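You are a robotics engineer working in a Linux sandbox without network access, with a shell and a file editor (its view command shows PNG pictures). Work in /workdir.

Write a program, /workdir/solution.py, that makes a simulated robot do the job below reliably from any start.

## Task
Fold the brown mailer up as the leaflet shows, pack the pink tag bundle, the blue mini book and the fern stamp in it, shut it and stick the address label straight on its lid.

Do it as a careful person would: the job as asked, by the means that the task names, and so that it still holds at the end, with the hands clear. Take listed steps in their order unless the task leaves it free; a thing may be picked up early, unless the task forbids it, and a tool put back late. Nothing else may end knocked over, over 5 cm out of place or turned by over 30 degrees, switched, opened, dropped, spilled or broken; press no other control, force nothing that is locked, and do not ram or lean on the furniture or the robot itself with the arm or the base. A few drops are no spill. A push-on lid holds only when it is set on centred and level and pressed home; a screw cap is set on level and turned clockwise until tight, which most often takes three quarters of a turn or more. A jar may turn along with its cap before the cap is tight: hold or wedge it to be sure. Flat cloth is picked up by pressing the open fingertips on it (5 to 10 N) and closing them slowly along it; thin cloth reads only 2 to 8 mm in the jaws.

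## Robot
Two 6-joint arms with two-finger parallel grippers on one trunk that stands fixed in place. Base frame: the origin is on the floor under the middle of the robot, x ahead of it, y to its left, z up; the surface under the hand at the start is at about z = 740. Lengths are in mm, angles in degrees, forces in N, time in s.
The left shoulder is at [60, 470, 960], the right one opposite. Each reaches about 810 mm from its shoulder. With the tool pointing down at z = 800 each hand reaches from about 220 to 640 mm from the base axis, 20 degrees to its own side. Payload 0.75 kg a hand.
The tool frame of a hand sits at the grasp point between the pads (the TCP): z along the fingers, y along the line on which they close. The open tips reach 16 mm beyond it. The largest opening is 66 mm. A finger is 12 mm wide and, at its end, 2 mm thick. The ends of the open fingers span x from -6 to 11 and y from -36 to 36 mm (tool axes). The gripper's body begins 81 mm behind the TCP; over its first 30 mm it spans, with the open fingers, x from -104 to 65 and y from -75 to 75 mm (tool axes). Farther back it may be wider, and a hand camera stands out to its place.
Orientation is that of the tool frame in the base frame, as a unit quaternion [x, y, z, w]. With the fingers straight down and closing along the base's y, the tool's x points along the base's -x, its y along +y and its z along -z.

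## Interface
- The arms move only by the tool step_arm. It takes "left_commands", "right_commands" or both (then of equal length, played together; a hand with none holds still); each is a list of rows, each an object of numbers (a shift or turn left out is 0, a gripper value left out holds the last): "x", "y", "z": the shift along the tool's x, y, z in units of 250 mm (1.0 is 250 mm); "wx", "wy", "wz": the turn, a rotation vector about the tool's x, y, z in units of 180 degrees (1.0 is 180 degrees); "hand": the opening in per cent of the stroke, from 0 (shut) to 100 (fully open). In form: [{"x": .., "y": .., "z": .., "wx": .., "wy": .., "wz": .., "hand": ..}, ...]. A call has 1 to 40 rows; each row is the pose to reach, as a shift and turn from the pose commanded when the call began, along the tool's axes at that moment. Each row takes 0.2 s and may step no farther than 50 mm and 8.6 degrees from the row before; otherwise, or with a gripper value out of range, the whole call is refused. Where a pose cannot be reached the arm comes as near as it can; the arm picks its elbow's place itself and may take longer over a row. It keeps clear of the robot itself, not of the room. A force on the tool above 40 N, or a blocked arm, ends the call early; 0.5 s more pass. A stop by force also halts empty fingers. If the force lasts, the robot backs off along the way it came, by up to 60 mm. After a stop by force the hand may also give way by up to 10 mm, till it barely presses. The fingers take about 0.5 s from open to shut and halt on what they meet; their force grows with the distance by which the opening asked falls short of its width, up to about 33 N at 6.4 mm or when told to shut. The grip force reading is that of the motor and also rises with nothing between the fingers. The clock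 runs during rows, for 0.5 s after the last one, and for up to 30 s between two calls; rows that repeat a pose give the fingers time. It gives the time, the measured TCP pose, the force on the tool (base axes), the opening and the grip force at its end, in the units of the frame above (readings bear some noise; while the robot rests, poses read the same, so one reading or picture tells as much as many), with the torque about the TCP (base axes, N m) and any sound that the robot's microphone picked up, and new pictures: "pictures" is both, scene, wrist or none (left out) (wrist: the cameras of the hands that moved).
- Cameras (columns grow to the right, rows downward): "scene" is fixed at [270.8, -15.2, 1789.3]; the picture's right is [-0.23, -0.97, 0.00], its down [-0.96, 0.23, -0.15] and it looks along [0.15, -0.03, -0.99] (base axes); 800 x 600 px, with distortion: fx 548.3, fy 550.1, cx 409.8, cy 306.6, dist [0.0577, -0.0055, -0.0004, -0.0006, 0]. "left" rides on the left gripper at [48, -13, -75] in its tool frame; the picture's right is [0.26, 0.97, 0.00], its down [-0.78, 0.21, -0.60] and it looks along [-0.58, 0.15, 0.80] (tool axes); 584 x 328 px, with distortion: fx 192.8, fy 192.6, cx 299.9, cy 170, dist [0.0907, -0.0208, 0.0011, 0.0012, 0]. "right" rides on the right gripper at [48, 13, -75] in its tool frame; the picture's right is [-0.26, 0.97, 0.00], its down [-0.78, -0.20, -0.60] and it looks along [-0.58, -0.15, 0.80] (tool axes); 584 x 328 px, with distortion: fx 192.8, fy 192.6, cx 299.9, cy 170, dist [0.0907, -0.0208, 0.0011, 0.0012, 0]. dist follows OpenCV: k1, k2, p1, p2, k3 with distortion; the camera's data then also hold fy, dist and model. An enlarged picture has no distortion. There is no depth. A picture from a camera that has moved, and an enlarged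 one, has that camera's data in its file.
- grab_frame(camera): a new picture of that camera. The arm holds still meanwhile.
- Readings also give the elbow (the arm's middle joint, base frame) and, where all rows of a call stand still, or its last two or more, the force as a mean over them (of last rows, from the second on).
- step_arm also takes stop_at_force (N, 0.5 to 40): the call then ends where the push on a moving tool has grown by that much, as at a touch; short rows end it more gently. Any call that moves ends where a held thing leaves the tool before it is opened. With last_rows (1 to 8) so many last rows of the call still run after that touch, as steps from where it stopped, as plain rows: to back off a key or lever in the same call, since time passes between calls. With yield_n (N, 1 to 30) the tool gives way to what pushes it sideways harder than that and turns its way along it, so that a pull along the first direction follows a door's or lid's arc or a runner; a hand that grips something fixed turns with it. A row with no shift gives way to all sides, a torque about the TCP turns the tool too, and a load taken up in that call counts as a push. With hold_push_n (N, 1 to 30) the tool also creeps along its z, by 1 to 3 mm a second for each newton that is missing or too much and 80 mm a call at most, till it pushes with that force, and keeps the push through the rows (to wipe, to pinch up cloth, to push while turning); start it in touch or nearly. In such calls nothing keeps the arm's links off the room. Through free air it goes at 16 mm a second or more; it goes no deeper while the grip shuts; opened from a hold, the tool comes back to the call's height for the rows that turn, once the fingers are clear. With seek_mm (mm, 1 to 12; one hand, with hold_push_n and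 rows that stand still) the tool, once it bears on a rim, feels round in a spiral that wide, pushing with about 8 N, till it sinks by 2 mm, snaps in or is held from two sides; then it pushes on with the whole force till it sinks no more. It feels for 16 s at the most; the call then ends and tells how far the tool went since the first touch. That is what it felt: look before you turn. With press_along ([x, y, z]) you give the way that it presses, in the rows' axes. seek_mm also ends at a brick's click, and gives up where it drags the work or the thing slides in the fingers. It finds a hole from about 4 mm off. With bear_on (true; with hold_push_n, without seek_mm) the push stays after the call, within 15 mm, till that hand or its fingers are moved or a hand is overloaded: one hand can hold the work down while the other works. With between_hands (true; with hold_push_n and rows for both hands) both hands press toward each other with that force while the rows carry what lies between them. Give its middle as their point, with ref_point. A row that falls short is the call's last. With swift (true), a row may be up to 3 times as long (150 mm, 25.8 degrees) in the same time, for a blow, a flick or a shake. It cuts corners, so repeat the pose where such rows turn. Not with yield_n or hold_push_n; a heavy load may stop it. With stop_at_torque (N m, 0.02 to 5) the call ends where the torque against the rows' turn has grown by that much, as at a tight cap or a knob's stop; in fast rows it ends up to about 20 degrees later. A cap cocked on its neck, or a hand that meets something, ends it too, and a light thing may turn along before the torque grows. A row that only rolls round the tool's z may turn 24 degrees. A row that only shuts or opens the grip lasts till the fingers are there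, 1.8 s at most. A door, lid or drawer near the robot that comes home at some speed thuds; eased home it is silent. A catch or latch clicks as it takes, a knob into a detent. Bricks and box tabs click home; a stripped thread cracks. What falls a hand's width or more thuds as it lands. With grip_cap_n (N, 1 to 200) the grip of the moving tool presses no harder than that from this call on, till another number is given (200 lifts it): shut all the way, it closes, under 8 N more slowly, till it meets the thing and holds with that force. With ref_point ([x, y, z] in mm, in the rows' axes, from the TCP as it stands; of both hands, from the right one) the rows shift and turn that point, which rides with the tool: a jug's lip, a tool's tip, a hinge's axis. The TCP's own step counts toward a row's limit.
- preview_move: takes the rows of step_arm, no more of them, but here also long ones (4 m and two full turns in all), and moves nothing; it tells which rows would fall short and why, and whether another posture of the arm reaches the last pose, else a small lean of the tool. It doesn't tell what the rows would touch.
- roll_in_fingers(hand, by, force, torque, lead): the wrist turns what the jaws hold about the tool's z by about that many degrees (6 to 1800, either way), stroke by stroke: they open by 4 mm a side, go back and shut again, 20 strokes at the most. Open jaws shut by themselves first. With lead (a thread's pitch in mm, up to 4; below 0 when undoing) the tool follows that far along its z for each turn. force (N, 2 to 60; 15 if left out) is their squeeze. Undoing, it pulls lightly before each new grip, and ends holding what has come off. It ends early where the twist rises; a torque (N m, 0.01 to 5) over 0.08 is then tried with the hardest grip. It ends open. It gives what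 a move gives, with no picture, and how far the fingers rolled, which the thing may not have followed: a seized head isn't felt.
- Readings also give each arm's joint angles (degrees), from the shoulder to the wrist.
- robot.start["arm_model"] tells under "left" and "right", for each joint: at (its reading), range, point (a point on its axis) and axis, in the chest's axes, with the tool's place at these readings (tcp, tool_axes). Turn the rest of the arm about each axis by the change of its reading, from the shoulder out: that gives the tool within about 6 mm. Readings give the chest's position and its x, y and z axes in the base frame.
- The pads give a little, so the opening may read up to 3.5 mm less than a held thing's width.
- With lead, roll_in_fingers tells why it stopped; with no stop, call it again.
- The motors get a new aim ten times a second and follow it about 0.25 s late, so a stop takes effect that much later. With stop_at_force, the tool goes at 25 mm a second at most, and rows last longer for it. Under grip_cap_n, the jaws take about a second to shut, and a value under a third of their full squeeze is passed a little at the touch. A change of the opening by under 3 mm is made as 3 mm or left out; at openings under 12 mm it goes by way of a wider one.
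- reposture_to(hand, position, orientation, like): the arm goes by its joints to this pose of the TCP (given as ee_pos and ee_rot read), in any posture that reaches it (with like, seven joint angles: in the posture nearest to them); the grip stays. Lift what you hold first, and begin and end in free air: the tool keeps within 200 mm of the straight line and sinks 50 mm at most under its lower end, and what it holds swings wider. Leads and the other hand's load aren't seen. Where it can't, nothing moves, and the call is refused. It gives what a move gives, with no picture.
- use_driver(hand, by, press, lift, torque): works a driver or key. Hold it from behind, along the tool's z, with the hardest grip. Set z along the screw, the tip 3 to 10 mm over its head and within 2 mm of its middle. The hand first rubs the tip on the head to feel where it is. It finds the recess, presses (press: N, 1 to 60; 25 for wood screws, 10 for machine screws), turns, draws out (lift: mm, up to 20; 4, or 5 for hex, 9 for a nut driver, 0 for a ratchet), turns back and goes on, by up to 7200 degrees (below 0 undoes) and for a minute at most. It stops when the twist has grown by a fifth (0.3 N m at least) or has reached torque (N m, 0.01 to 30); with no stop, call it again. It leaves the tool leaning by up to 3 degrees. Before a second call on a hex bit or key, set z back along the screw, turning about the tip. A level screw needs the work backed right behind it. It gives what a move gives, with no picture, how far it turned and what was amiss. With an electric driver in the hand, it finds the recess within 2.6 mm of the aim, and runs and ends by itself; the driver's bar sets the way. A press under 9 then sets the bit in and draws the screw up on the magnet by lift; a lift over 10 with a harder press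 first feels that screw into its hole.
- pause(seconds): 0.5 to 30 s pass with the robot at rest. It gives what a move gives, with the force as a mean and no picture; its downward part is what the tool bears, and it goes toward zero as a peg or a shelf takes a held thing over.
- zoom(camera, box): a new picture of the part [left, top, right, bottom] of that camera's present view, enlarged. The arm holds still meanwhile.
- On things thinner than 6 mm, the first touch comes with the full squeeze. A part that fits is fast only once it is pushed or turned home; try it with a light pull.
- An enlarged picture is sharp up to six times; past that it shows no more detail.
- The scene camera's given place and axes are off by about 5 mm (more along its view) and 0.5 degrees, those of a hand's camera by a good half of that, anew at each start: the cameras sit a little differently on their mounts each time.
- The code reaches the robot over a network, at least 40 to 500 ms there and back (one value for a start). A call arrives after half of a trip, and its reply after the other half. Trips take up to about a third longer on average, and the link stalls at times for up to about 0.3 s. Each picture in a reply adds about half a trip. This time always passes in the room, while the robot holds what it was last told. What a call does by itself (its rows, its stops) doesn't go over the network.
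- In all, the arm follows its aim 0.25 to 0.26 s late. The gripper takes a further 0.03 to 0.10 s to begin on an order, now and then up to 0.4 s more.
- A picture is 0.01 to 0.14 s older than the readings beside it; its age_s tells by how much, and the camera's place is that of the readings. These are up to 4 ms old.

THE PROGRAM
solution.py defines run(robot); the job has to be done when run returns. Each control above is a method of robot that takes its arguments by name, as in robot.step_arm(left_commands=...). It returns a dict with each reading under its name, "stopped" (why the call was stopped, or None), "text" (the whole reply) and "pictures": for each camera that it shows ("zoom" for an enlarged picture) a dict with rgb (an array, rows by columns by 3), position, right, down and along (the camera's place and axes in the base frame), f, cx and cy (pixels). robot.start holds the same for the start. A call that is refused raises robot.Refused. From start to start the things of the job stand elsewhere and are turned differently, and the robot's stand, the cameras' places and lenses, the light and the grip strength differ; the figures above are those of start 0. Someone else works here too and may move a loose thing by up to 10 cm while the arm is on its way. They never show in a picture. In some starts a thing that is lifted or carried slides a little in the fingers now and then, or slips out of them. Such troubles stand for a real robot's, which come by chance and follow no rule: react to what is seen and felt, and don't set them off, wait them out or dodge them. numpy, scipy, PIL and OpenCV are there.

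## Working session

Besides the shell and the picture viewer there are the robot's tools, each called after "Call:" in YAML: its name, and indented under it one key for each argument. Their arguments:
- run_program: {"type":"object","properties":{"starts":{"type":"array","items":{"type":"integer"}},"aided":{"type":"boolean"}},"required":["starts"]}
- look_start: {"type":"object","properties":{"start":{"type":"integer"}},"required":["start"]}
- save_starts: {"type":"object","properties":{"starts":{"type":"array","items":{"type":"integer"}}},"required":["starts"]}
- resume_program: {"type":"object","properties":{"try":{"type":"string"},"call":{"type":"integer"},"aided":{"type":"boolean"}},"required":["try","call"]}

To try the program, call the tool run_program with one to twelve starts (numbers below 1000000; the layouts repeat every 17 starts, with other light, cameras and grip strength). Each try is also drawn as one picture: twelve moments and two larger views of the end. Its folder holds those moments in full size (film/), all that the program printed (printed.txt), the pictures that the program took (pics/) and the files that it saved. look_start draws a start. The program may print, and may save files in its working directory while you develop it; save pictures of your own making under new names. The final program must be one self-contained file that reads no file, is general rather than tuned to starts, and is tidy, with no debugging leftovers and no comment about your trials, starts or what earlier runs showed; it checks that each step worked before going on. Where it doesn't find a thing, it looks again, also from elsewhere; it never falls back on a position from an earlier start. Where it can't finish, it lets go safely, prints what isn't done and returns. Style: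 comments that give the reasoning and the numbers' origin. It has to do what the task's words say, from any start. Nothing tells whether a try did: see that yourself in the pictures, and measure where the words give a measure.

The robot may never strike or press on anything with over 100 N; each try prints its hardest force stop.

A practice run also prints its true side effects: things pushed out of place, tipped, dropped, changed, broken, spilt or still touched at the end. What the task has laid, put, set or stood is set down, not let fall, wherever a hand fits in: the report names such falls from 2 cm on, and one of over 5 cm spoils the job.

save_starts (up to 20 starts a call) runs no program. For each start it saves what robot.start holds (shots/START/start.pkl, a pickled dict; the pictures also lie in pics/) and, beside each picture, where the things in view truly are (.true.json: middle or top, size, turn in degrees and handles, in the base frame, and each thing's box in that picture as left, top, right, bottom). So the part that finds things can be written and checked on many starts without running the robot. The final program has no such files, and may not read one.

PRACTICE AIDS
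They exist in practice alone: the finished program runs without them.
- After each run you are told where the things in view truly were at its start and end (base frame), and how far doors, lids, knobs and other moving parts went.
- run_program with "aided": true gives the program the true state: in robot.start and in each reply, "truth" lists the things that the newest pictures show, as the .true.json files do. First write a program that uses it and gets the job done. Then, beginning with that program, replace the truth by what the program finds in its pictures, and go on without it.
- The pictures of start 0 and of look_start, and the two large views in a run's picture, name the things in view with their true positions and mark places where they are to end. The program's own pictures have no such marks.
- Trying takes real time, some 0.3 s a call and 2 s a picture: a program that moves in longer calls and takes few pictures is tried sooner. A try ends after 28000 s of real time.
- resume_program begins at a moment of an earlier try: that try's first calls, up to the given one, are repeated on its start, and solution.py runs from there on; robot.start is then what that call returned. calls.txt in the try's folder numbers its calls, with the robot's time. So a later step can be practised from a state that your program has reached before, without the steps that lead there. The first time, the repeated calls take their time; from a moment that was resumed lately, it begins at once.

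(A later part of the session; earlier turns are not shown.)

```bash
cd /workdir; ls; ls src runs; wc -l src/*.py *.py
```

```text
__pycache__
dev.py
e1.py
e10.py
e11.py
e2.py
e3.py
e4.py
e5.py
e6.py
e7.py
e8.py
e9.py
exp_lib.py
fitarm.py
g.py
kin0.py
lib0.py
mk.sh
mock.py
p.sh
pics
runs
shots
solution.py
src
start0
t1.py
t2.py
t3.py
t4.py
t5.py
util.py
view
runs:
002_start0
003_start0
004_start11
005_start11
006_start11
006_start2
007_start11
008_start11
009_start11
010_start11
011_start11
012_start11
013_start11
014_start11
014_start16
014_start2
015_start11
015_start16
015_start2
016_start16
017_start16
018_start16

src:
a_base.py
b_model.py
c_view.py
d_arm.py
e_fit.py
f_survey.py
    52 src/a_base.py
   142 src/b_model.py
    63 src/c_view.py
   196 src/d_arm.py
   142 src/e_fit.py
    39 src/f_survey.py
    62 dev.py
    23 e1.py
    44 e10.py
    52 e11.py
    11 e2.py
    21 e3.py
    18 e4.py
    21 e5.py
    16 e6.py
    20 e7.py
    34 e8.py
    41 e9.py
    18 exp_lib.py
    33 fitarm.py
     9 g.py
    24 kin0.py
    84 lib0.py
    57 mock.py
   749 solution.py
    17 t1.py
    63 t2.py
    16 t3.py
     9 t4.py
    24 t5.py
    33 util.py
  2133 total
```

```bash
cd /workdir; cat src/a_base.py src/b_model.py src/c_view.py src/d_arm.py
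```

```text
import numpy as np
import cv2
from scipy.spatial.transform import Rotation as Rot

X, Y, Z = np.eye(3)
TABLE = 740.0           # height of the table top, from the task


def vec(*x):
    return np.array(x, float)


def unit(v):
    v = np.asarray(v, float)
    return v / np.linalg.norm(v)


def turn(rotvec):
    """Rotation matrix of a rotation vector in degrees."""
    return cv2.Rodrigues(np.radians(np.asarray(rotvec, float)))[0]


def turn_of(R):
    """Rotation vector of a matrix, in degrees."""
    return np.degrees(Rot.from_matrix(R).as_rotvec())


def axes(z, y):
    """Tool orientation with the fingers along z, closing as nearly as possible along y."""
    z = unit(z)
    y = unit(np.asarray(y, float) - z * np.dot(y, z))
    return np.column_stack([np.cross(y, z), y, z])


def cosd(a):
    return np.cos(np.radians(a))


def sind(a):
    return np.sin(np.radians(a))


def wrap(a, period=360.0):
    return (a + period / 2) % period - period / 2


def pointing(heading, tilt, roll=0.0):
    """Tool axes for fingers that point to this compass heading, tilt degrees below the level.

    With no roll the jaws close on a level line and the camera hangs under the hand.
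    """
    return turn(Z * heading) @ turn(Y * (tilt - 90)) @ np.diag([-1.0, 1, -1]) @ turn(Z * roll)


# ---------------------------------------------------------------- the mailer
# Mailer axes: u from the front wall to the back wall, v to the left, w up from the table;
# the origin is under the middle of the bottom. Measures are those of the flat blank, in mm.
CARD = 3.0


def mirrored(half):
    return half + [(u, -v) for u, v in reversed(half)]


def build_panels():
    """name: (parent, point on the crease, axis of folding, outline), parents first."""
    panels = {
        'bottom': (None, (0, 0), Z, mirrored([(-61.5, 93.3), (61.5, 93.3)])),
        'front': ('bottom', (-61.5, 0), Y, mirrored(
            [(-61.5, 90), (-134, 90), (-134, 11), (-127, 8), (-124, 2)])),
        'back': ('bottom', (61.5, 0), -Y, mirrored([(61.5, 90), (134.5, 90)])),
        'lid': ('back', (134.5, 0), -Y, mirrored([(134.5, 82), (255, 82)])),
        'flap': ('lid', (255, 0), -Y, mirrored(
            [(255, 77), (300, 77), (310, 74.3), (317.3, 67), (320, 57)])),
    }
    ear = [(65.3, 89.7), (65.5, 143), (69.5, 146.5), (116.6, 146.5), (130.1, 122.2), (133, 89.7)]
    wing = [(137.3, 81.7), (139.5, 92), (143.7, 101.9), (156.4, 117.8), (171, 131.8),
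            (187.9, 145.2), (224.9, 145.2), (246.4, 81.7)]
    for s, n in ((1, 'L'), (-1, 'R')):
        def side(points, su=1):
            return [(su * u, s * v) for u, v in points]
        panels['front ear ' + n] = ('front', (0, s * 89.7), s * X, side(ear, -1))
        panels['back ear ' + n] = ('back', (0, s * 89.7), s * X, side(ear))
        panels['wing ' + n] = ('lid', (0, s * 81.7), s * X, side(wing))
        panels['outer ' + n] = ('bottom', (0, s * 93.3), s * X, side(
            [(-62.7, 93.3), (-62.7, 166.5), (62.7, 166.5), (62.7, 93.3)]))
        panels['top ' + n] = ('outer ' + n, (0, s * 166.5), s * X, side(
            [(-59.3, 166.5), (-59.3, 173.1), (59.3, 173.1), (59.3, 166.5)]))
        panels['inner ' + n] = ('top ' + n, (0, s * 173.1), s * X, side(
            [(-59.3, 173.1), (-56.1, 243.4), (-44, 243.4), (-43, 246.4), (-23, 246.4), (-22, 243.4),
             (22, 243.4), (23, 246.4), (43, 246.4), (44, 243.4), (56.1, 243.4), (59.3, 173.1)]))
    return panels


PANELS = build_panels()
NAMES = list(PANELS)
SLOTS = [[(su * u, sv * v) for u, v in ((20, 84.4), (45.4, 84.4), (45.4, 89.2), (20, 89.2))]
         for su in (1, -1) for sv in (1, -1)]


def flat_cell(u, v):
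    """Row and column of a point of the blank in FLAT, whose cells are half a millimetre wide."""
    return (np.clip(np.rint(2 * (u + 150)), 0, 979).astype(int),
            np.clip(np.rint(2 * (v + 260)), 0, 1039).astype(int))


def build_flat():
    flat = np.full((980, 1040), -1, np.int16)
    shapes = [(i, p[3]) for i, p in enumerate(PANELS.values())] + [(-1, s) for s in SLOTS]
    for i, outline in shapes:
        row, col = flat_cell(*np.array(outline, float).T)
        cv2.fillPoly(flat, [np.column_stack([col, row]).astype(np.int32)], i)
    return flat


FLAT = build_flat()     # which panel each point of the blank belongs to


def build_rims(step=4.0):
    """Points along all cut edges and creases: panel, place, outward normal, whether cut."""
    rims = []
    shapes = [(i, p[3]) for i, p in enumerate(PANELS.values())] + [(0, s) for s in SLOTS]
    for i, outline in shapes:
        outline = np.array(outline, float)
        for a, b in zip(outline, np.roll(outline, -1, 0)):
            length = np.linalg.norm(b - a)
            count = int(length / step) if length > 7 else 0
            for k in range(count):
                p = a + (b - a) * (k + 0.5) / count
                n = vec(a[1] - b[1], b[0] - a[0]) / length
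                if FLAT[flat_cell(*(p - 1.2 * n))] != i:
                    n = -n
                beyond = FLAT[flat_cell(*(p + 1.2 * n))]
                if beyond != i:
                    rims.append((i, *p, *n, beyond < 0))
    rims = np.array(rims)
    zero = np.zeros(len(rims))
    return (rims[:, 0].astype(int), np.column_stack([rims[:, 1:3], zero + CARD / 2]),
            np.column_stack([rims[:, 3:5], zero]), rims[:, 5] > 0)


RIM_PANEL, RIM_POINT, RIM_NORMAL, RIM_CUT = build_rims()


class Mailer:
    """Where the mailer lies and how far each crease is folded, in degrees."""

    def __init__(self, x, y, yaw, folds=None):
        self.x, self.y, self.yaw = x, y, yaw
        self.folds = {name: 0.0 for name in NAMES}
        self.folds.update(folds or {})

    def copy(self, folds=None):
        return Mailer(self.x, self.y, self.yaw, {**self.folds, **(folds or {})})

    @property
    def R(self):
        return turn(Z * self.yaw)

    def at(self, u, v, w):
        return vec(self.x, self.y, TABLE) + self.R @ vec(u, v, w)

    def local(self, p):
        return (p - vec(self.x, self.y, TABLE)) @ self.R

    def frames(self):
        """Per panel, the turn and shift that take its points from the flat blank to the room."""
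        frames = {}
        for name, (parent, crease, axis, _) in PANELS.items():
            if parent is None:
                frames[name] = (self.R, vec(self.x, self.y, TABLE))
            else:
                R, t = frames[parent]
                Q, c = turn(axis * self.folds[name]), vec(*crease, CARD / 2)
                frames[name] = (R @ Q, t + R @ (c - Q @ c))
        return (np.array([f[0] for f in frames.values()]), np.array([f[1] for f in frames.values()]))

    def point(self, name, u, v, w=CARD / 2):
        """Where a point of the flat blank now is."""
        Rs, ts = self.frames()
        i = NAMES.index(name)
        return Rs[i] @ vec(u, v, w) + ts[i]

    def hits(self, eye, targets):
        """First panel on each line from eye through a target, and how far along (1: the target)."""
        first, nearest = np.full(len(targets), -1), np.full(len(targets), np.inf)
        for i, (R, t) in enumerate(zip(*self.frames())):
            start, along = (eye - t) @ R, (targets - eye) @ R
            face = CARD if start[2] > CARD / 2 else 0.0
            s = (face - start[2]) / np.where(np.abs(along[:, 2]) < 1e-9, 1e-9, along[:, 2])
            p = start + s[:, None] * along
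            hit = (FLAT[flat_cell(p[:, 0], p[:, 1])] == i) & (s > 0) & (s < nearest)
            first[hit], nearest[hit] = i, s[hit]
        return first, nearest


# ---------------------------------------------------------------- pictures
class View:
    """A picture with its camera."""

    def __init__(self, picture):
        self.rgb = picture['rgb']
        self.eye = np.array(picture['position'], float)
        R = np.column_stack([picture['right'], picture['down'], picture['along']]).astype(float)
        self.R = Rot.from_matrix(R).as_matrix()
        self.f = vec(picture['f'], picture.get('fy', picture['f']))
        self.c = vec(picture['cx'], picture['cy'])
        dist = picture.get('dist')
        self.dist = np.zeros(5) if dist is None else np.array(dist, float)

    def moved(self, R, shift, about):
        """The same picture with its camera turned about a point and shifted."""
        other = object.__new__(View)
        other.__dict__.update(self.__dict__)
        other.R, other.eye = R @ self.R, about + R @ (self.eye - about) + shift
        return other

    def pixel(self, points):
        p = (np.asarray(points, float) - self.eye) @ self.R
        depth = np.maximum(p[..., 2], 1.0)
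        # Far outside the picture the lens polynomial would fold points back into it.
        x, y = np.clip(p[..., 0] / depth, -2.2, 2.2), np.clip(p[..., 1] / depth, -2.2, 2.2)
        k1, k2, p1, p2, k3 = self.dist
        r2 = np.minimum(x * x + y * y, 3.2)
        g = 1 + r2 * (k1 + r2 * (k2 + r2 * k3))
        return self.c + self.f * np.stack([x * g + 2 * p1 * x * y + p2 * (r2 + 2 * x * x),
                                           y * g + 2 * p2 * x * y + p1 * (r2 + 2 * y * y)], -1)

    def rays(self, pixels):
        ideal = ((np.asarray(pixels, float) - self.c) / self.f).reshape(-1, 1, 2)
        xy = cv2.undistortPoints(ideal, np.eye(3), self.dist).reshape(-1, 2)
        return np.column_stack([xy, np.ones(len(xy))]) @ self.R.T

    def on_level(self, pixels, z):
        rays = self.rays(pixels)
        return self.eye + rays * ((z - self.eye[2]) / rays[:, 2])[:, None]

    def inside(self, pixels, margin=2):
        h, w = self.rgb.shape[:2]
        return ((pixels[..., 0] > margin) & (pixels[..., 0] < w - 1 - margin)
                & (pixels[..., 1] > margin) & (pixels[..., 1] < h - 1 - margin))

    def sample(self, pixels, image=None):
        """Colours at a table (rows, columns, 2) of pixels; black outside the picture."""
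        return cv2.remap(self.rgb if image is None else image, pixels.astype(np.float32), None,
                         cv2.INTER_LINEAR)

    def plan(self, xs, ys, z):
        """The picture laid on the level z: one row for each of xs, one column for each of ys."""
        grid = np.stack([*np.meshgrid(xs, ys, indexing='ij'), np.full((len(xs), len(ys)), z)], -1)
        return self.sample(self.pixel(grid))


def tints(rgb):
    """Log brightness, log red over green and log green over blue: shade changes only the first."""
    log = np.log(rgb.astype(np.float32) + 6)
    return np.stack([log.mean(-1), log[..., 0] - log[..., 1], log[..., 1] - log[..., 2]], -1)


# ---------------------------------------------------------------- arms
JOINTS = [0, 1, 3, 4, 5, 6]     # of the seven readings, the third is not a joint
TIP = vec(2, 0, 16)             # middle of the shut fingertips, in tool axes
STIFFNESS = vec(0.9, 4.6, 4.0, 0.3, 1.2, 0.2)       # of the joints, N m for each degree


class Failed(Exception):
    """A step did not work."""


class Arm:
    """Kinematics of one arm. Joint angles are as the motors read them; poses are true ones."""

    def __init__(self, side, start):
        model = start['arm_model'][side]
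        chest = vec(*start['chest position'])
        self.side, self.sign = side, 1 if side == 'left' else -1
        self.home = np.array(model['at'])[JOINTS]
        self.range = np.array(model['range'])[JOINTS]
        self.points = np.array(model['point'])[JOINTS] + chest
        self.axes = np.array([unit(a) for a in np.array(model['axis'])[JOINTS]])
        self.tool = (vec(*model['tcp']) + chest, Rot.from_matrix(np.array(model['tool_axes']).T).as_matrix())
        self.offsets = np.zeros(6)      # true joint angles less their readings
        self.mount = np.zeros(6)        # turn and shift of the camera on its mount
        self.q = self.home.copy()       # last reading
        self.aim = self.home.copy()     # where the joints are meant to be
        self.told = self.tool           # the pose last commanded
        self.way = np.zeros(6)          # which way each joint last turned
        self.trim = np.zeros(6)         # what the model of the lag misses
        self.opening = 100.0
        self.push = np.zeros(3)         # the force that the fingertips are to exert

    def chain(self, q):
        """Joint axes, points on them and the tool pose for these angles."""
        R, t, joint_axes, points = np.eye(3), np.zeros(3), [], []
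        for axis, point, angle in zip(self.axes, self.points, q - self.home):
            joint_axes.append(R @ axis)
            points.append(R @ point + t)
            Q = turn(axis * angle)
            t = t + R @ (point - Q @ point)
            R = R @ Q
        return np.array(joint_axes), np.array(points), R @ self.tool[0] + t, R @ self.tool[1]

    def pose(self, q=None):
        """True place of the fingertips' middle and the tool's axes."""
        _, _, p, R = self.chain((self.q if q is None else q) + self.offsets)
        return p + R @ TIP, R

    def solve(self, tip, R, q):
        """Joint angles near q for this pose, or None if it is out of reach."""
        q = q + self.offsets
        for _ in range(40):
            joint_axes, points, p, now = self.chain(q)
            p = p + now @ TIP
            miss = np.r_[tip - p, 200 * np.radians(turn_of(R @ now.T))]
            if np.abs(miss).max() < 0.02:
                return q - self.offsets
            J = np.vstack([np.cross(joint_axes, p - points).T, 200 * joint_axes.T])
            step = np.degrees(np.linalg.solve(J.T @ J + 4 * np.eye(6), J.T @ miss))
            q = q + step * min(1, 20 / np.abs(step).max())
        return None

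    def postures(self, tip, R):
        """All elbow-up joint angles within the joints' ranges that give this pose."""
        wrist = tip - 216 * R[:, 2] - self.points[1]
        heading = np.degrees(np.arctan2(wrist[1], wrist[0])) * self.axes[0][2]
        found = []
        for roll in (0, 90, 180, -90):
            q = self.solve(tip, R, vec(heading, 25, 90, roll, 50, 0))
            if q is not None:
                q = wrap(q)
                for c in (q, wrap(q * vec(1, 1, 1, 1, -1, 1) + vec(0, 0, 0, 180, 0, 180))):
                    c = self.solve(tip, R, c)
                    if c is not None and self.margin(c) > 0:
                        found.append(c)
                break
        return found

    def margin(self, q):
        """Degrees left to the nearest end of a joint's range; the elbow locks straight near 11."""
        return min((q - self.range[:, 0]).min(), (self.range[:, 1] - q).min(), q[2] - 20)

    def lag(self, q):
        """How far each joint sags under the arm's weight, and how far friction holds it back.

        The links weigh about 0.8, 0.9 and 0.85 kg; the joints give 0.15 degrees for each N m.
        """
        joint_axes, points, p, R = self.chain(q)
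        torque = np.zeros(6)
        for kg, centre, joints in ((0.8, 0.45 * points[1] + 0.55 * points[2], 2),
                                   (0.9, (points[2] + points[4]) / 2, 3),
                                   (0.85, p + R @ vec(8, 0, -120), 6)):
            moments = np.cross(centre - points[:joints], -0.00981 * kg * Z)
            torque[:joints] += np.sum(moments * joint_axes[:joints], 1)
        return 0.15 * torque, vec(0.3, 0.24, 0.25, 0.25, 0.17, 0.35) + 0.07 * np.abs(torque)

    def order(self, q):
        """The pose to command so that the joints come to rest at q, exerting self.push."""
        change = q - self.aim
        # Below 0.04 degrees a joint is not worth dragging through its band of friction.
        self.way = np.where(np.abs(change) > 0.04, np.sign(change), self.way)
        self.aim = q
        sag, band = self.lag(q)
        joint_axes, points, p, R = self.chain(q)
        strain = np.cross(joint_axes, p + R @ TIP - points) @ self.push / 1000 / STIFFNESS
        return self.chain(q - sag + self.way * band + strain + self.trim)[2:]


class Robot:
    """Both arms, moved by waypoints (fingertip place, tool axes, opening in per cent, push)."""

    def __init__(self, link):
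        self.link = link
        self.left, self.right = self.arms = [Arm(side, link.start) for side in ('left', 'right')]
        self.note(link.start)

    def note(self, reply):
        self.reply = reply
        for arm in self.arms:
            arm.q = np.array(reply[arm.side + '_joint angles'])[JOINTS]
            arm.read = (vec(*reply[arm.side + '_ee_pos']), Rot.from_quat(reply[arm.side + '_ee_rot']).as_matrix())
            arm.width = reply[arm.side + '_gripper_width']
            arm.force = vec(*reply[arm.side + '_contact_force'])
        return reply

    def plan(self, paths, step):
        """Joint angles and opening for each row, the hands passing their waypoints together."""
        state = {arm: (*arm.pose(arm.aim), arm.opening, arm.push) for arm in paths}
        rows = {arm: [] for arm in paths}
        q = {arm: arm.aim for arm in paths}
        for i in range(max(len(path) for path in paths.values())):
            goal = {}
            for arm, path in paths.items():
                given = list(path[i]) if i < len(path) else []
                goal[arm] = [old if new is None else new for old, new in zip(state[arm], given + [None] * 4)]
            turns = {arm: turn_of(goal[arm][1] @ state[arm][1].T) for arm in paths}
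            # Room is left below a row's limits of 50 mm and 8.6 degrees for the lag's sake.
            count = max(int(np.ceil(max(np.linalg.norm(goal[arm][0] - state[arm][0]) / step,
                                        np.linalg.norm(goal[arm][3] - state[arm][3]) / 3,
                                        np.linalg.norm(turns[arm]) / 5, 1) - 1e-6)) for arm in paths)
            for arm in paths:
                tip, R, _, push = state[arm]
                for part in np.arange(1, count + 1) / count:
                    q[arm] = arm.solve(tip + (goal[arm][0] - tip) * part, turn(turns[arm] * part) @ R, q[arm])
                    if q[arm] is None or arm.margin(q[arm]) < 0:
                        raise Failed('the %s hand cannot reach %s' % (arm.side, np.round(goal[arm][0])))
                    rows[arm].append((q[arm], goal[arm][2], push + (goal[arm][3] - push) * part))
            state = goal
        return rows

    def move(self, paths, step=25, **options):
        """Play the waypoints of one hand or both, at most step mm a row."""
        rows = self.plan(paths, step)
        for first in range(0, len(next(iter(rows.values()))), 40):
            commands = {}
            for arm in rows:
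                p0, R0 = arm.told
                commands[arm.side + '_commands'] = lines = []
                for q, arm.opening, arm.push in rows[arm][first:first + 40]:
                    arm.told = p, R = arm.order(q)
                    numbers = np.r_[R0.T @ (p - p0) / 250, turn_of(R0.T @ R) / 180, arm.opening]
                    lines.append(dict(zip(('x', 'y', 'z', 'wx', 'wy', 'wz', 'hand'), map(float, numbers))))
            self.note(self.link.step_arm(**commands, **options))
            if self.reply['stopped']:
                for arm in rows:
                    arm.told, arm.aim, arm.way, arm.push = arm.read, arm.q, np.zeros(6), np.zeros(3)
                raise Failed(self.reply['stopped'])

    def swing(self, arm, tip, R, q=None):
        """Go by the joints, through free air, into the posture nearest to the present one."""
        if q is None:
            options = arm.postures(tip, R)
            if not options:
                raise Failed('the %s hand cannot reach %s' % (arm.side, np.round(tip)))
            q = min(options, key=lambda c: np.abs(c - arm.q).sum() + 10 * max(0, 40 - arm.margin(c)))
        arm.aim = arm.q
        arm.told = p, R = arm.order(q)
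        self.note(self.link.reposture_to(hand=arm.side, position=p.tolist(), like=np.insert(q, 2, 0).tolist(),
                                         orientation=Rot.from_matrix(R).as_quat().tolist()))

    def settle(self, *arms, within=1.0):
        """In free air: trim the command until the fingertips are where they are meant to be."""
        for _ in range(3):
            off = [arm for arm in arms if np.linalg.norm(arm.pose()[0] - arm.pose(arm.aim)[0]) > within]
            if not off:
                return
            paths = {}
            for arm in off:
                paths[arm] = [arm.pose(arm.aim)]
                sag, band = arm.lag(arm.aim)
                # A joint that was dragged to the end of its band shows what the model misses.
                arm.trim += np.where((arm.aim - arm.q) * arm.way > 0, arm.aim - arm.q, 0)
                arm.aim = arm.q
            self.move(paths)
```

```bash
cd /workdir; cat src/e_fit.py src/f_survey.py dev.py exp_lib.py mk.sh p.sh g.py
```

```text
# ---------------------------------------------------------------- fitting the model to pictures
def refine(residuals, x, sigma, scale, rounds=4):
    """Robust least squares from x, with a prior of width sigma about zero; also gives its spread."""
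    for _ in range(rounds):
        r = residuals(x)
        J = np.array([(residuals(x + 0.01 * e) - r) / 0.01 for e in np.eye(len(x))]).T
        weight = 1 / (scale ** 2 + r ** 2)
        H = J.T @ (weight[:, None] * J) + np.diag(1 / sigma ** 2)
        x = x - np.linalg.solve(H, J.T @ (weight * r) + x / sigma ** 2)
    return x, np.sqrt(np.diag(np.linalg.inv(H)))


def is_card(tint):
    return (tint[..., 0] > 3.6) & (tint[..., 1] > 0) & (tint[..., 2] > 0.1)


def is_mat(tint):
    return (tint[..., 0] > 3.3) & (tint[..., 1] < -0.1)


class Shot:
    """A picture as taken, which yields its true view once the camera's errors are known."""

    def __init__(self, picture, arm=None):
        self.given, self.arm = View(picture), arm
        self.tint = cv2.GaussianBlur(tints(self.given.rgb), (0, 0), 0.7)
        if arm:
            self.q = arm.q
            self.tcp, self.R = arm.chain(arm.q)[2:]

    def view(self, scene_error):
        if not self.arm:
            return self.given.moved(turn(scene_error[:3]), scene_error[3:], self.given.eye)
        p, R = self.arm.chain(self.q + self.arm.offsets)[2:]
        mount = self.arm.mount
        return self.given.moved(R @ turn(mount[:3]) @ self.R.T, p + R @ mount[3:] - self.tcp, self.tcp)


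def rim_points(frames, eye, rims):
    """These rim points on the face that the eye sees, with the outward normal and the tangent."""
    R = frames[0][RIM_PANEL[rims]]
    p = np.einsum('nij,nj->ni', R, RIM_POINT[rims]) + frames[1][RIM_PANEL[rims]]
    face = R[:, :, 2]
    p = p + face * np.sign(np.sum((eye - p) * face, 1))[:, None] * CARD / 2
    normal = np.einsum('nij,nj->ni', R, RIM_NORMAL[rims])
    return p, normal, np.cross(face, normal)


def rim_pixels(view, frames, rims):
    """Those of the rim points that lie in the picture, their pixels and their outward normals there."""
    p, normal, tangent = rim_points(frames, view.eye, rims)
    pixels = view.pixel(p)
    along = view.pixel(p + tangent) - pixels
    across = np.column_stack([-along[:, 1], along[:, 0]]) / (np.linalg.norm(along, axis=1)[:, None] + 1e-9)
    across *= np.sign(np.sum((view.pixel(p + normal) - pixels) * across, 1))[:, None]
    seen = view.inside(pixels, 4) & ((p - view.eye) @ view.R[:, 2] > 30)
    return rims[seen], pixels[seen], across[seen]


def edges_on_mat(shot, view, frames, reach):
    """Where card gives way to the green mat within reach pixels of each cut edge of the model."""
    rims, pixels, across = rim_pixels(view, frames, np.flatnonzero(RIM_CUT))
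    if not len(rims):
        return rims, pixels, across
    s = np.arange(-reach - 2, reach + 2.1, 0.5)
    line = view.sample(pixels[:, None] + s[None, :, None] * across[:, None], shot.tint)
    s = s[4:-4]
    level = line[..., 1] + 0.5 * line[..., 0]
    score = (level[:, 2:-6] - level[:, 6:-2]) * is_card(line[:, :-8]) * is_mat(line[:, 8:])
    score = score * np.exp(-0.25 * (s / reach) ** 2)
    near = np.abs(s - s[score.argmax(1), None]) < 1.6
    slope = np.maximum(0, -np.gradient(level, axis=1))[:, 4:-4] ** 2 * near + 1e-12
    pixels = pixels + ((slope * s).sum(1) / slope.sum(1))[:, None] * across
    found = score.max(1) > 0.15
    return rims[found], pixels[found], across[found]


def misfit(view, frames, edges):
    """Pixels by which the model misses each edge that was found."""
    rims, pixels, across = edges
    return np.sum((view.pixel(rim_points(frames, view.eye, rims)[0]) - pixels) * across, 1)


def trace_blank(shot, view, mailer):
    """The flat blank's edges in one picture, whose camera may be some degrees off."""
    frames = mailer.frames()
    about = shot.tcp if shot.arm else mailer.at(0, 0, 0)

    def shifted(x):
        return view.moved(turn(x[:3]), x[3:], about)
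    x = np.zeros(6)
    for reach in (30, 22, 16, 10, 6, 4, 3, 2, 2) if shot.arm else (10, 6, 4, 3, 2, 2):
        edges = edges_on_mat(shot, shifted(x), frames, reach)
        if len(edges[0]) < 40:
            return None
        x, _ = refine(lambda x: misfit(shifted(x), frames, edges), x, vec(3, 3, 3, 8, 8, 8), max(0.6, reach / 2))
    good = np.abs(misfit(shifted(x), frames, edges)) < 1
    return [part[good] for part in edges] if good.mean() > 0.7 else None


def find_blank(shot):
    """Rough place of the flat blank: where its outline has card inside and the mat outside."""
    cell = 3.0
    xs, ys = np.arange(-150, 900, cell), np.arange(-600, 600, cell)
    tint = tints(shot.given.plan(xs, ys, TABLE + CARD))
    mat, card = is_mat(tint).astype(np.float32), is_card(tint).astype(np.float32)
    span = np.arange(-120, 121) * cell
    offsets = np.stack(np.meshgrid(span, span, indexing='ij'), -1)
    best = (0, None)
    for yaw in range(-90, 91, 3):
        blank = (FLAT[flat_cell(*np.moveaxis(offsets @ turn(Z * yaw)[:2, :2], -1, 0))] >= 0).astype(np.float32)
        outside = cv2.dilate(blank, np.ones((9, 9))) - blank
        inside = blank - cv2.erode(blank, np.ones((9, 9)))
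        score = (cv2.matchTemplate(mat, outside - blank, cv2.TM_CCORR)
                 + 0.3 * cv2.matchTemplate(card, inside, cv2.TM_CCORR)) / outside.sum()
        row, col = np.unravel_index(score.argmax(), score.shape)
        if score[row, col] > best[0]:
            best = (score[row, col], Mailer(xs[row + 120], ys[col + 120], yaw))
    return best[1] if best[0] > 0.4 else None


def calibrate(traced, mailer, arms):
    """Fit the blank's place, the joints' offsets and all cameras' errors to the traced edges.

    The priors are the task's figures: joints some degrees off, cameras half a degree and 5 mm.
    """
    def apply(x):
        for arm, part in zip(arms, (x[9:21], x[21:33])):
            arm.offsets, arm.mount = part[:6], part[6:]
        return Mailer(mailer.x + x[0], mailer.y + x[1], mailer.yaw + x[2]), x[3:9]

    def residuals(x):
        blank, scene_error = apply(x)
        frames = blank.frames()
        return np.concatenate([misfit(shot.view(scene_error), frames, edges) for shot, edges in traced])
    sigma = np.r_[20, 20, 5, [0.5] * 3, [5] * 3, np.tile(np.r_[[2.5] * 6, [0.3] * 3, [3] * 3], 2)]
    x = np.zeros(33)
    for scale in (20, 6, 2):
        x, _ = refine(residuals, x, sigma, scale, 3)
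    return (*apply(x), np.median(np.abs(residuals(x))))


# ---------------------------------------------------------------- first look
def park(bot, *arms):
    """Hands out to the sides, clear of the table and of the scene camera's view."""
    for arm in arms:
        bot.swing(arm, vec(250, arm.sign * 520, 1080), pointing(0, 90))


def shoot(bot, arm=None):
    camera = arm.side if arm else 'scene'
    return Shot(bot.link.grab_frame(camera=camera)['pictures'][camera], arm)


def survey(bot):
    """Find the flat blank, and use it as a target to measure the errors of arms and cameras."""
    park(bot, *bot.arms)
    shot = shoot(bot)
    mailer = find_blank(shot)
    edges = mailer and trace_blank(shot, shot.given, mailer)
    if not edges:
        raise Failed('the flat mailer is not in sight')
    traced = [(shot, edges)]
    for arm in bot.arms:
        s = arm.sign
        # Postures like those of the work: from the side, the front and the back, rolled both ways.
        for x, y, heading, tilt, roll in ((310, 200, -60, 88, 0), (310, 170, -90, 60, 80), (270, 40, -10, 70, 80),
                                          (270, 60, 0, 75, 0), (320, -30, -60, 75, -70), (340, 130, -90, 55, -90),
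                                          (440, 130, -130, 70, -60), (430, 120, -140, 75, 10), (370, 120, -90, 70, 0)):
            bot.swing(arm, vec(x, s * y, 880), pointing(s * heading, tilt, s * roll))
            bot.note(bot.link.pause(seconds=0.5))
            shot = shoot(bot, arm)
            edges = trace_blank(shot, shot.view(None), mailer)
            if edges:
                traced.append((shot, edges))
        park(bot, arm)
    mailer, bot.scene_error, spread = calibrate(traced, mailer, bot.arms)
    print([len(t[1][0]) for t in traced],spread)
    return mailer


# ---- dev helpers
import pickle
np.set_printoptions(precision=1, suppress=True, linewidth=220)
LOG=[]
class Spy:
    def __init__(s,r): s.r=r; s.start=r.start; s.Refused=r.Refused; s.n=0
    def __getattr__(s,name):
        f=getattr(s.r,name)
        def g(**k):
            r=f(**k); s.n+=1
            for l in r['text'].split('\n'):
                if name in('step_arm','reposture_to') and not l.startswith(('t:','left_','right_','chest','left joints','right joints','taken')): print('NOTE',s.n,l[:250])
            return r
        return g
def thing(r,name):
    for t in r.get('truth',[]):
        if t['name']==name: return t
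def true_folds(r):
    out={}
    for t in r.get('truth',[]):
        if 'now' in t:
            w=t['name'].split()[2:]; s={'left':' L','right':' R'}.get(w[0],''); w=' '.join(w[1:] if s else w)
            out[{'front wall':'front','back wall':'back','tuck flap':'flap','lid wing':'wing','outer wall':'outer','wall top':'top','inner wall':'inner'}.get(w,w)+s]=t['now']
    return out
def true_mailer(r):
    m=thing(r,'brown mailer'); return Mailer(m['centre'][0],m['centre'][1],wrap(m['yaw']+90),true_folds(r))
def report(bot,tag,M,arm=None,pic=True):
    r=bot.link.grab_frame(camera='scene') if pic else bot.reply
    m=thing(r,'brown mailer'); s=''
    for a in ([arm] if arm else []):
        s+=' tip %s aim %s F %s'%(M.local(a.pose()[0]),M.local(a.pose(a.aim)[0]),a.force@M.R)
    print(bot.link.n,tag,s,{k:round(v) for k,v in sorted(true_folds(r).items()) if abs(v)>1},m and (m['centre'],m['yaw']+90,m['tilt']))
def offs11(bot):
    bot.left.offsets=vec(1.405,.948,-1.082,-3.385,.161,-1.043); bot.right.offsets=vec(-.257,.206,.111,.123,-.035,2.455)
def end(): print("\n"*2000)

import base64,os
import io,traceback
STATE=None
class Pk(pickle.Pickler):
    def persistent_id(s,o): return o.__name__ if isinstance(o,type) and o.__module__==Arm.__module__ else None
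class Unpk(pickle.Unpickler):
    def persistent_load(s,n): return globals()[n]
def save(bot,name,**more):
    d={'arms':[a.__dict__ for a in bot.arms],'bot':{k:v for k,v in bot.__dict__.items() if k not in('link','left','right','arms','reply')},'n':bot.link.n,'more':more}
    with open('ck_%s.pkl'%name,'wb') as f: Pk(f).dump(d)
    print('CHECKPOINT',name,'call',bot.link.n)
def begin(link):
    if STATE is None: return Robot(Spy(link)),{}
    d=Unpk(io.BytesIO(base64.b64decode(STATE))).load(); bot=object.__new__(Robot); bot.link=Spy(link); bot.link.n=d['n']; bot.arms=[]
    for a in d['arms']: arm=object.__new__(Arm); arm.__dict__.update(a); bot.arms.append(arm)
    bot.left,bot.right=bot.arms; bot.__dict__.update(d['bot']); bot.reply=link.start
    if 'MOCK' in globals(): MOCK.adopt(bot,d['more'])
    return bot,d['more']
SEEN={}
def rep(bot,tag,M,arm=None,cam='scene'):
    r=bot.link.grab_frame(camera=cam); m=thing(r,'brown mailer'); f=true_folds(r); SEEN.update(f); s=''
    if arm: s=' tip %s err %s F %s'%(M.local(arm.pose()[0]).round(),(arm.pose()[0]-arm.pose(arm.aim)[0])@M.R,(arm.force@M.R).round())
    print(bot.link.n,tag,s,' '.join('%s=%.0f'%(k.replace(' ',''),v) for k,v in sorted(f.items()) if abs(v)>1.5),m and '@%.0f,%.0f,%.0f y%.0f t%s'%(*m['centre'],m['yaw']+90,m['tilt']))
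    return m
def finger(point,R,side,opening=100): return point-R@vec(0,side*opening*0.33,0)
def lower(R): return -np.sign(R[2,1])
def press(bot,arm,M,u,v,R,opening,force=14):
    low=3+6*abs(R[2,0])
    bot.swing(arm,M.at(u,v,110),R); bot.move({arm:[(M.at(u,v,low+8),None,opening)]}); bot.settle(arm)
    bot.move({arm:[(M.at(u,v,low-1),),(None,None,None,-force*Z)]},step=4)
def unpress(bot,arm,h=80):
    p=arm.pose(arm.aim)[0]; bot.move({arm:[(None,None,None,0*Z),(p+h*Z,)]})
def hook(bot,arm,M,edge,inward,rad,R,top=45):
    s=lower(R); d=M.R@vec(*inward,0); e=M.at(*edge,0); F=lambda p:finger(p,R,s)
    bot.swing(arm,F(e-5*d+100*Z),R); bot.move({arm:[(F(e-5*d+8*Z),None,100)]}); bot.settle(arm)
    bot.move({arm:[(F(e-4*d),None,None,-2*Z)]},step=3)
    bot.move({arm:[(F(e+.5*d),None,None,7*d-2*Z)]+[(None,None,None,7*d+f*Z) for f in (-1,0,1,2)]+[()]},step=1); rep(bot,'pre',M,arm)
    c=e+rad*d; out=lambda a:-d*cosd(a)+Z*sind(a)
    bot.move({arm:[(F(c+.5*Z+(rad-.8)*out(a)),None,None,-7*out(a)) for a in range(3,top+1,3)]}); rep(bot,'hooked',M,arm)
    bot.move({arm:[(None,None,None,0*Z),(F(e-10*d+rad*sind(top)*Z),)]}); rep(bot,'off',M,arm)
def where(bot,M):
    m=rep(bot,'where',M); return Mailer(m['centre'][0]+OFF[0],m['centre'][1]+OFF[1],wrap(m['yaw']+90)+OFF[2])
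# sh mk.sh exp.py [run checkpoint]
cat src/*.py dev.py $1 > solution.py
if [ -n "$2" ]; then f=$(ls runs/$2*/ck_$3.pkl | tail -1); echo "STATE='$(base64 -w0 $f)'" >> solution.py; echo $f; grep -h "CHECKPOINT $3 " $(dirname $f)/printed.txt; fi
python3 -m py_compile solution.py
d=$(ls -d runs/${1}* | tail -1); echo $d; grep -v '^$' $d/printed.txt | cut -c1-${2:-260}
# usage: g.py run pattern cols scale [start [end [step]]]
import sys,glob
from util import *
run=sorted(glob.glob('runs/'+(sys.argv[1] if sys.argv[1]!='last' else '')+'*'))[-1]
fs=sorted(glob.glob(f'{run}/pics/{sys.argv[2]}.png'))
a=[int(x) for x in sys.argv[5:]]+[None]*3
fs=fs[a[0]:a[1]:a[2]]
print(run,len(fs))
grid(fs,int(sys.argv[3]),'view/g.png',float(sys.argv[4]))
```

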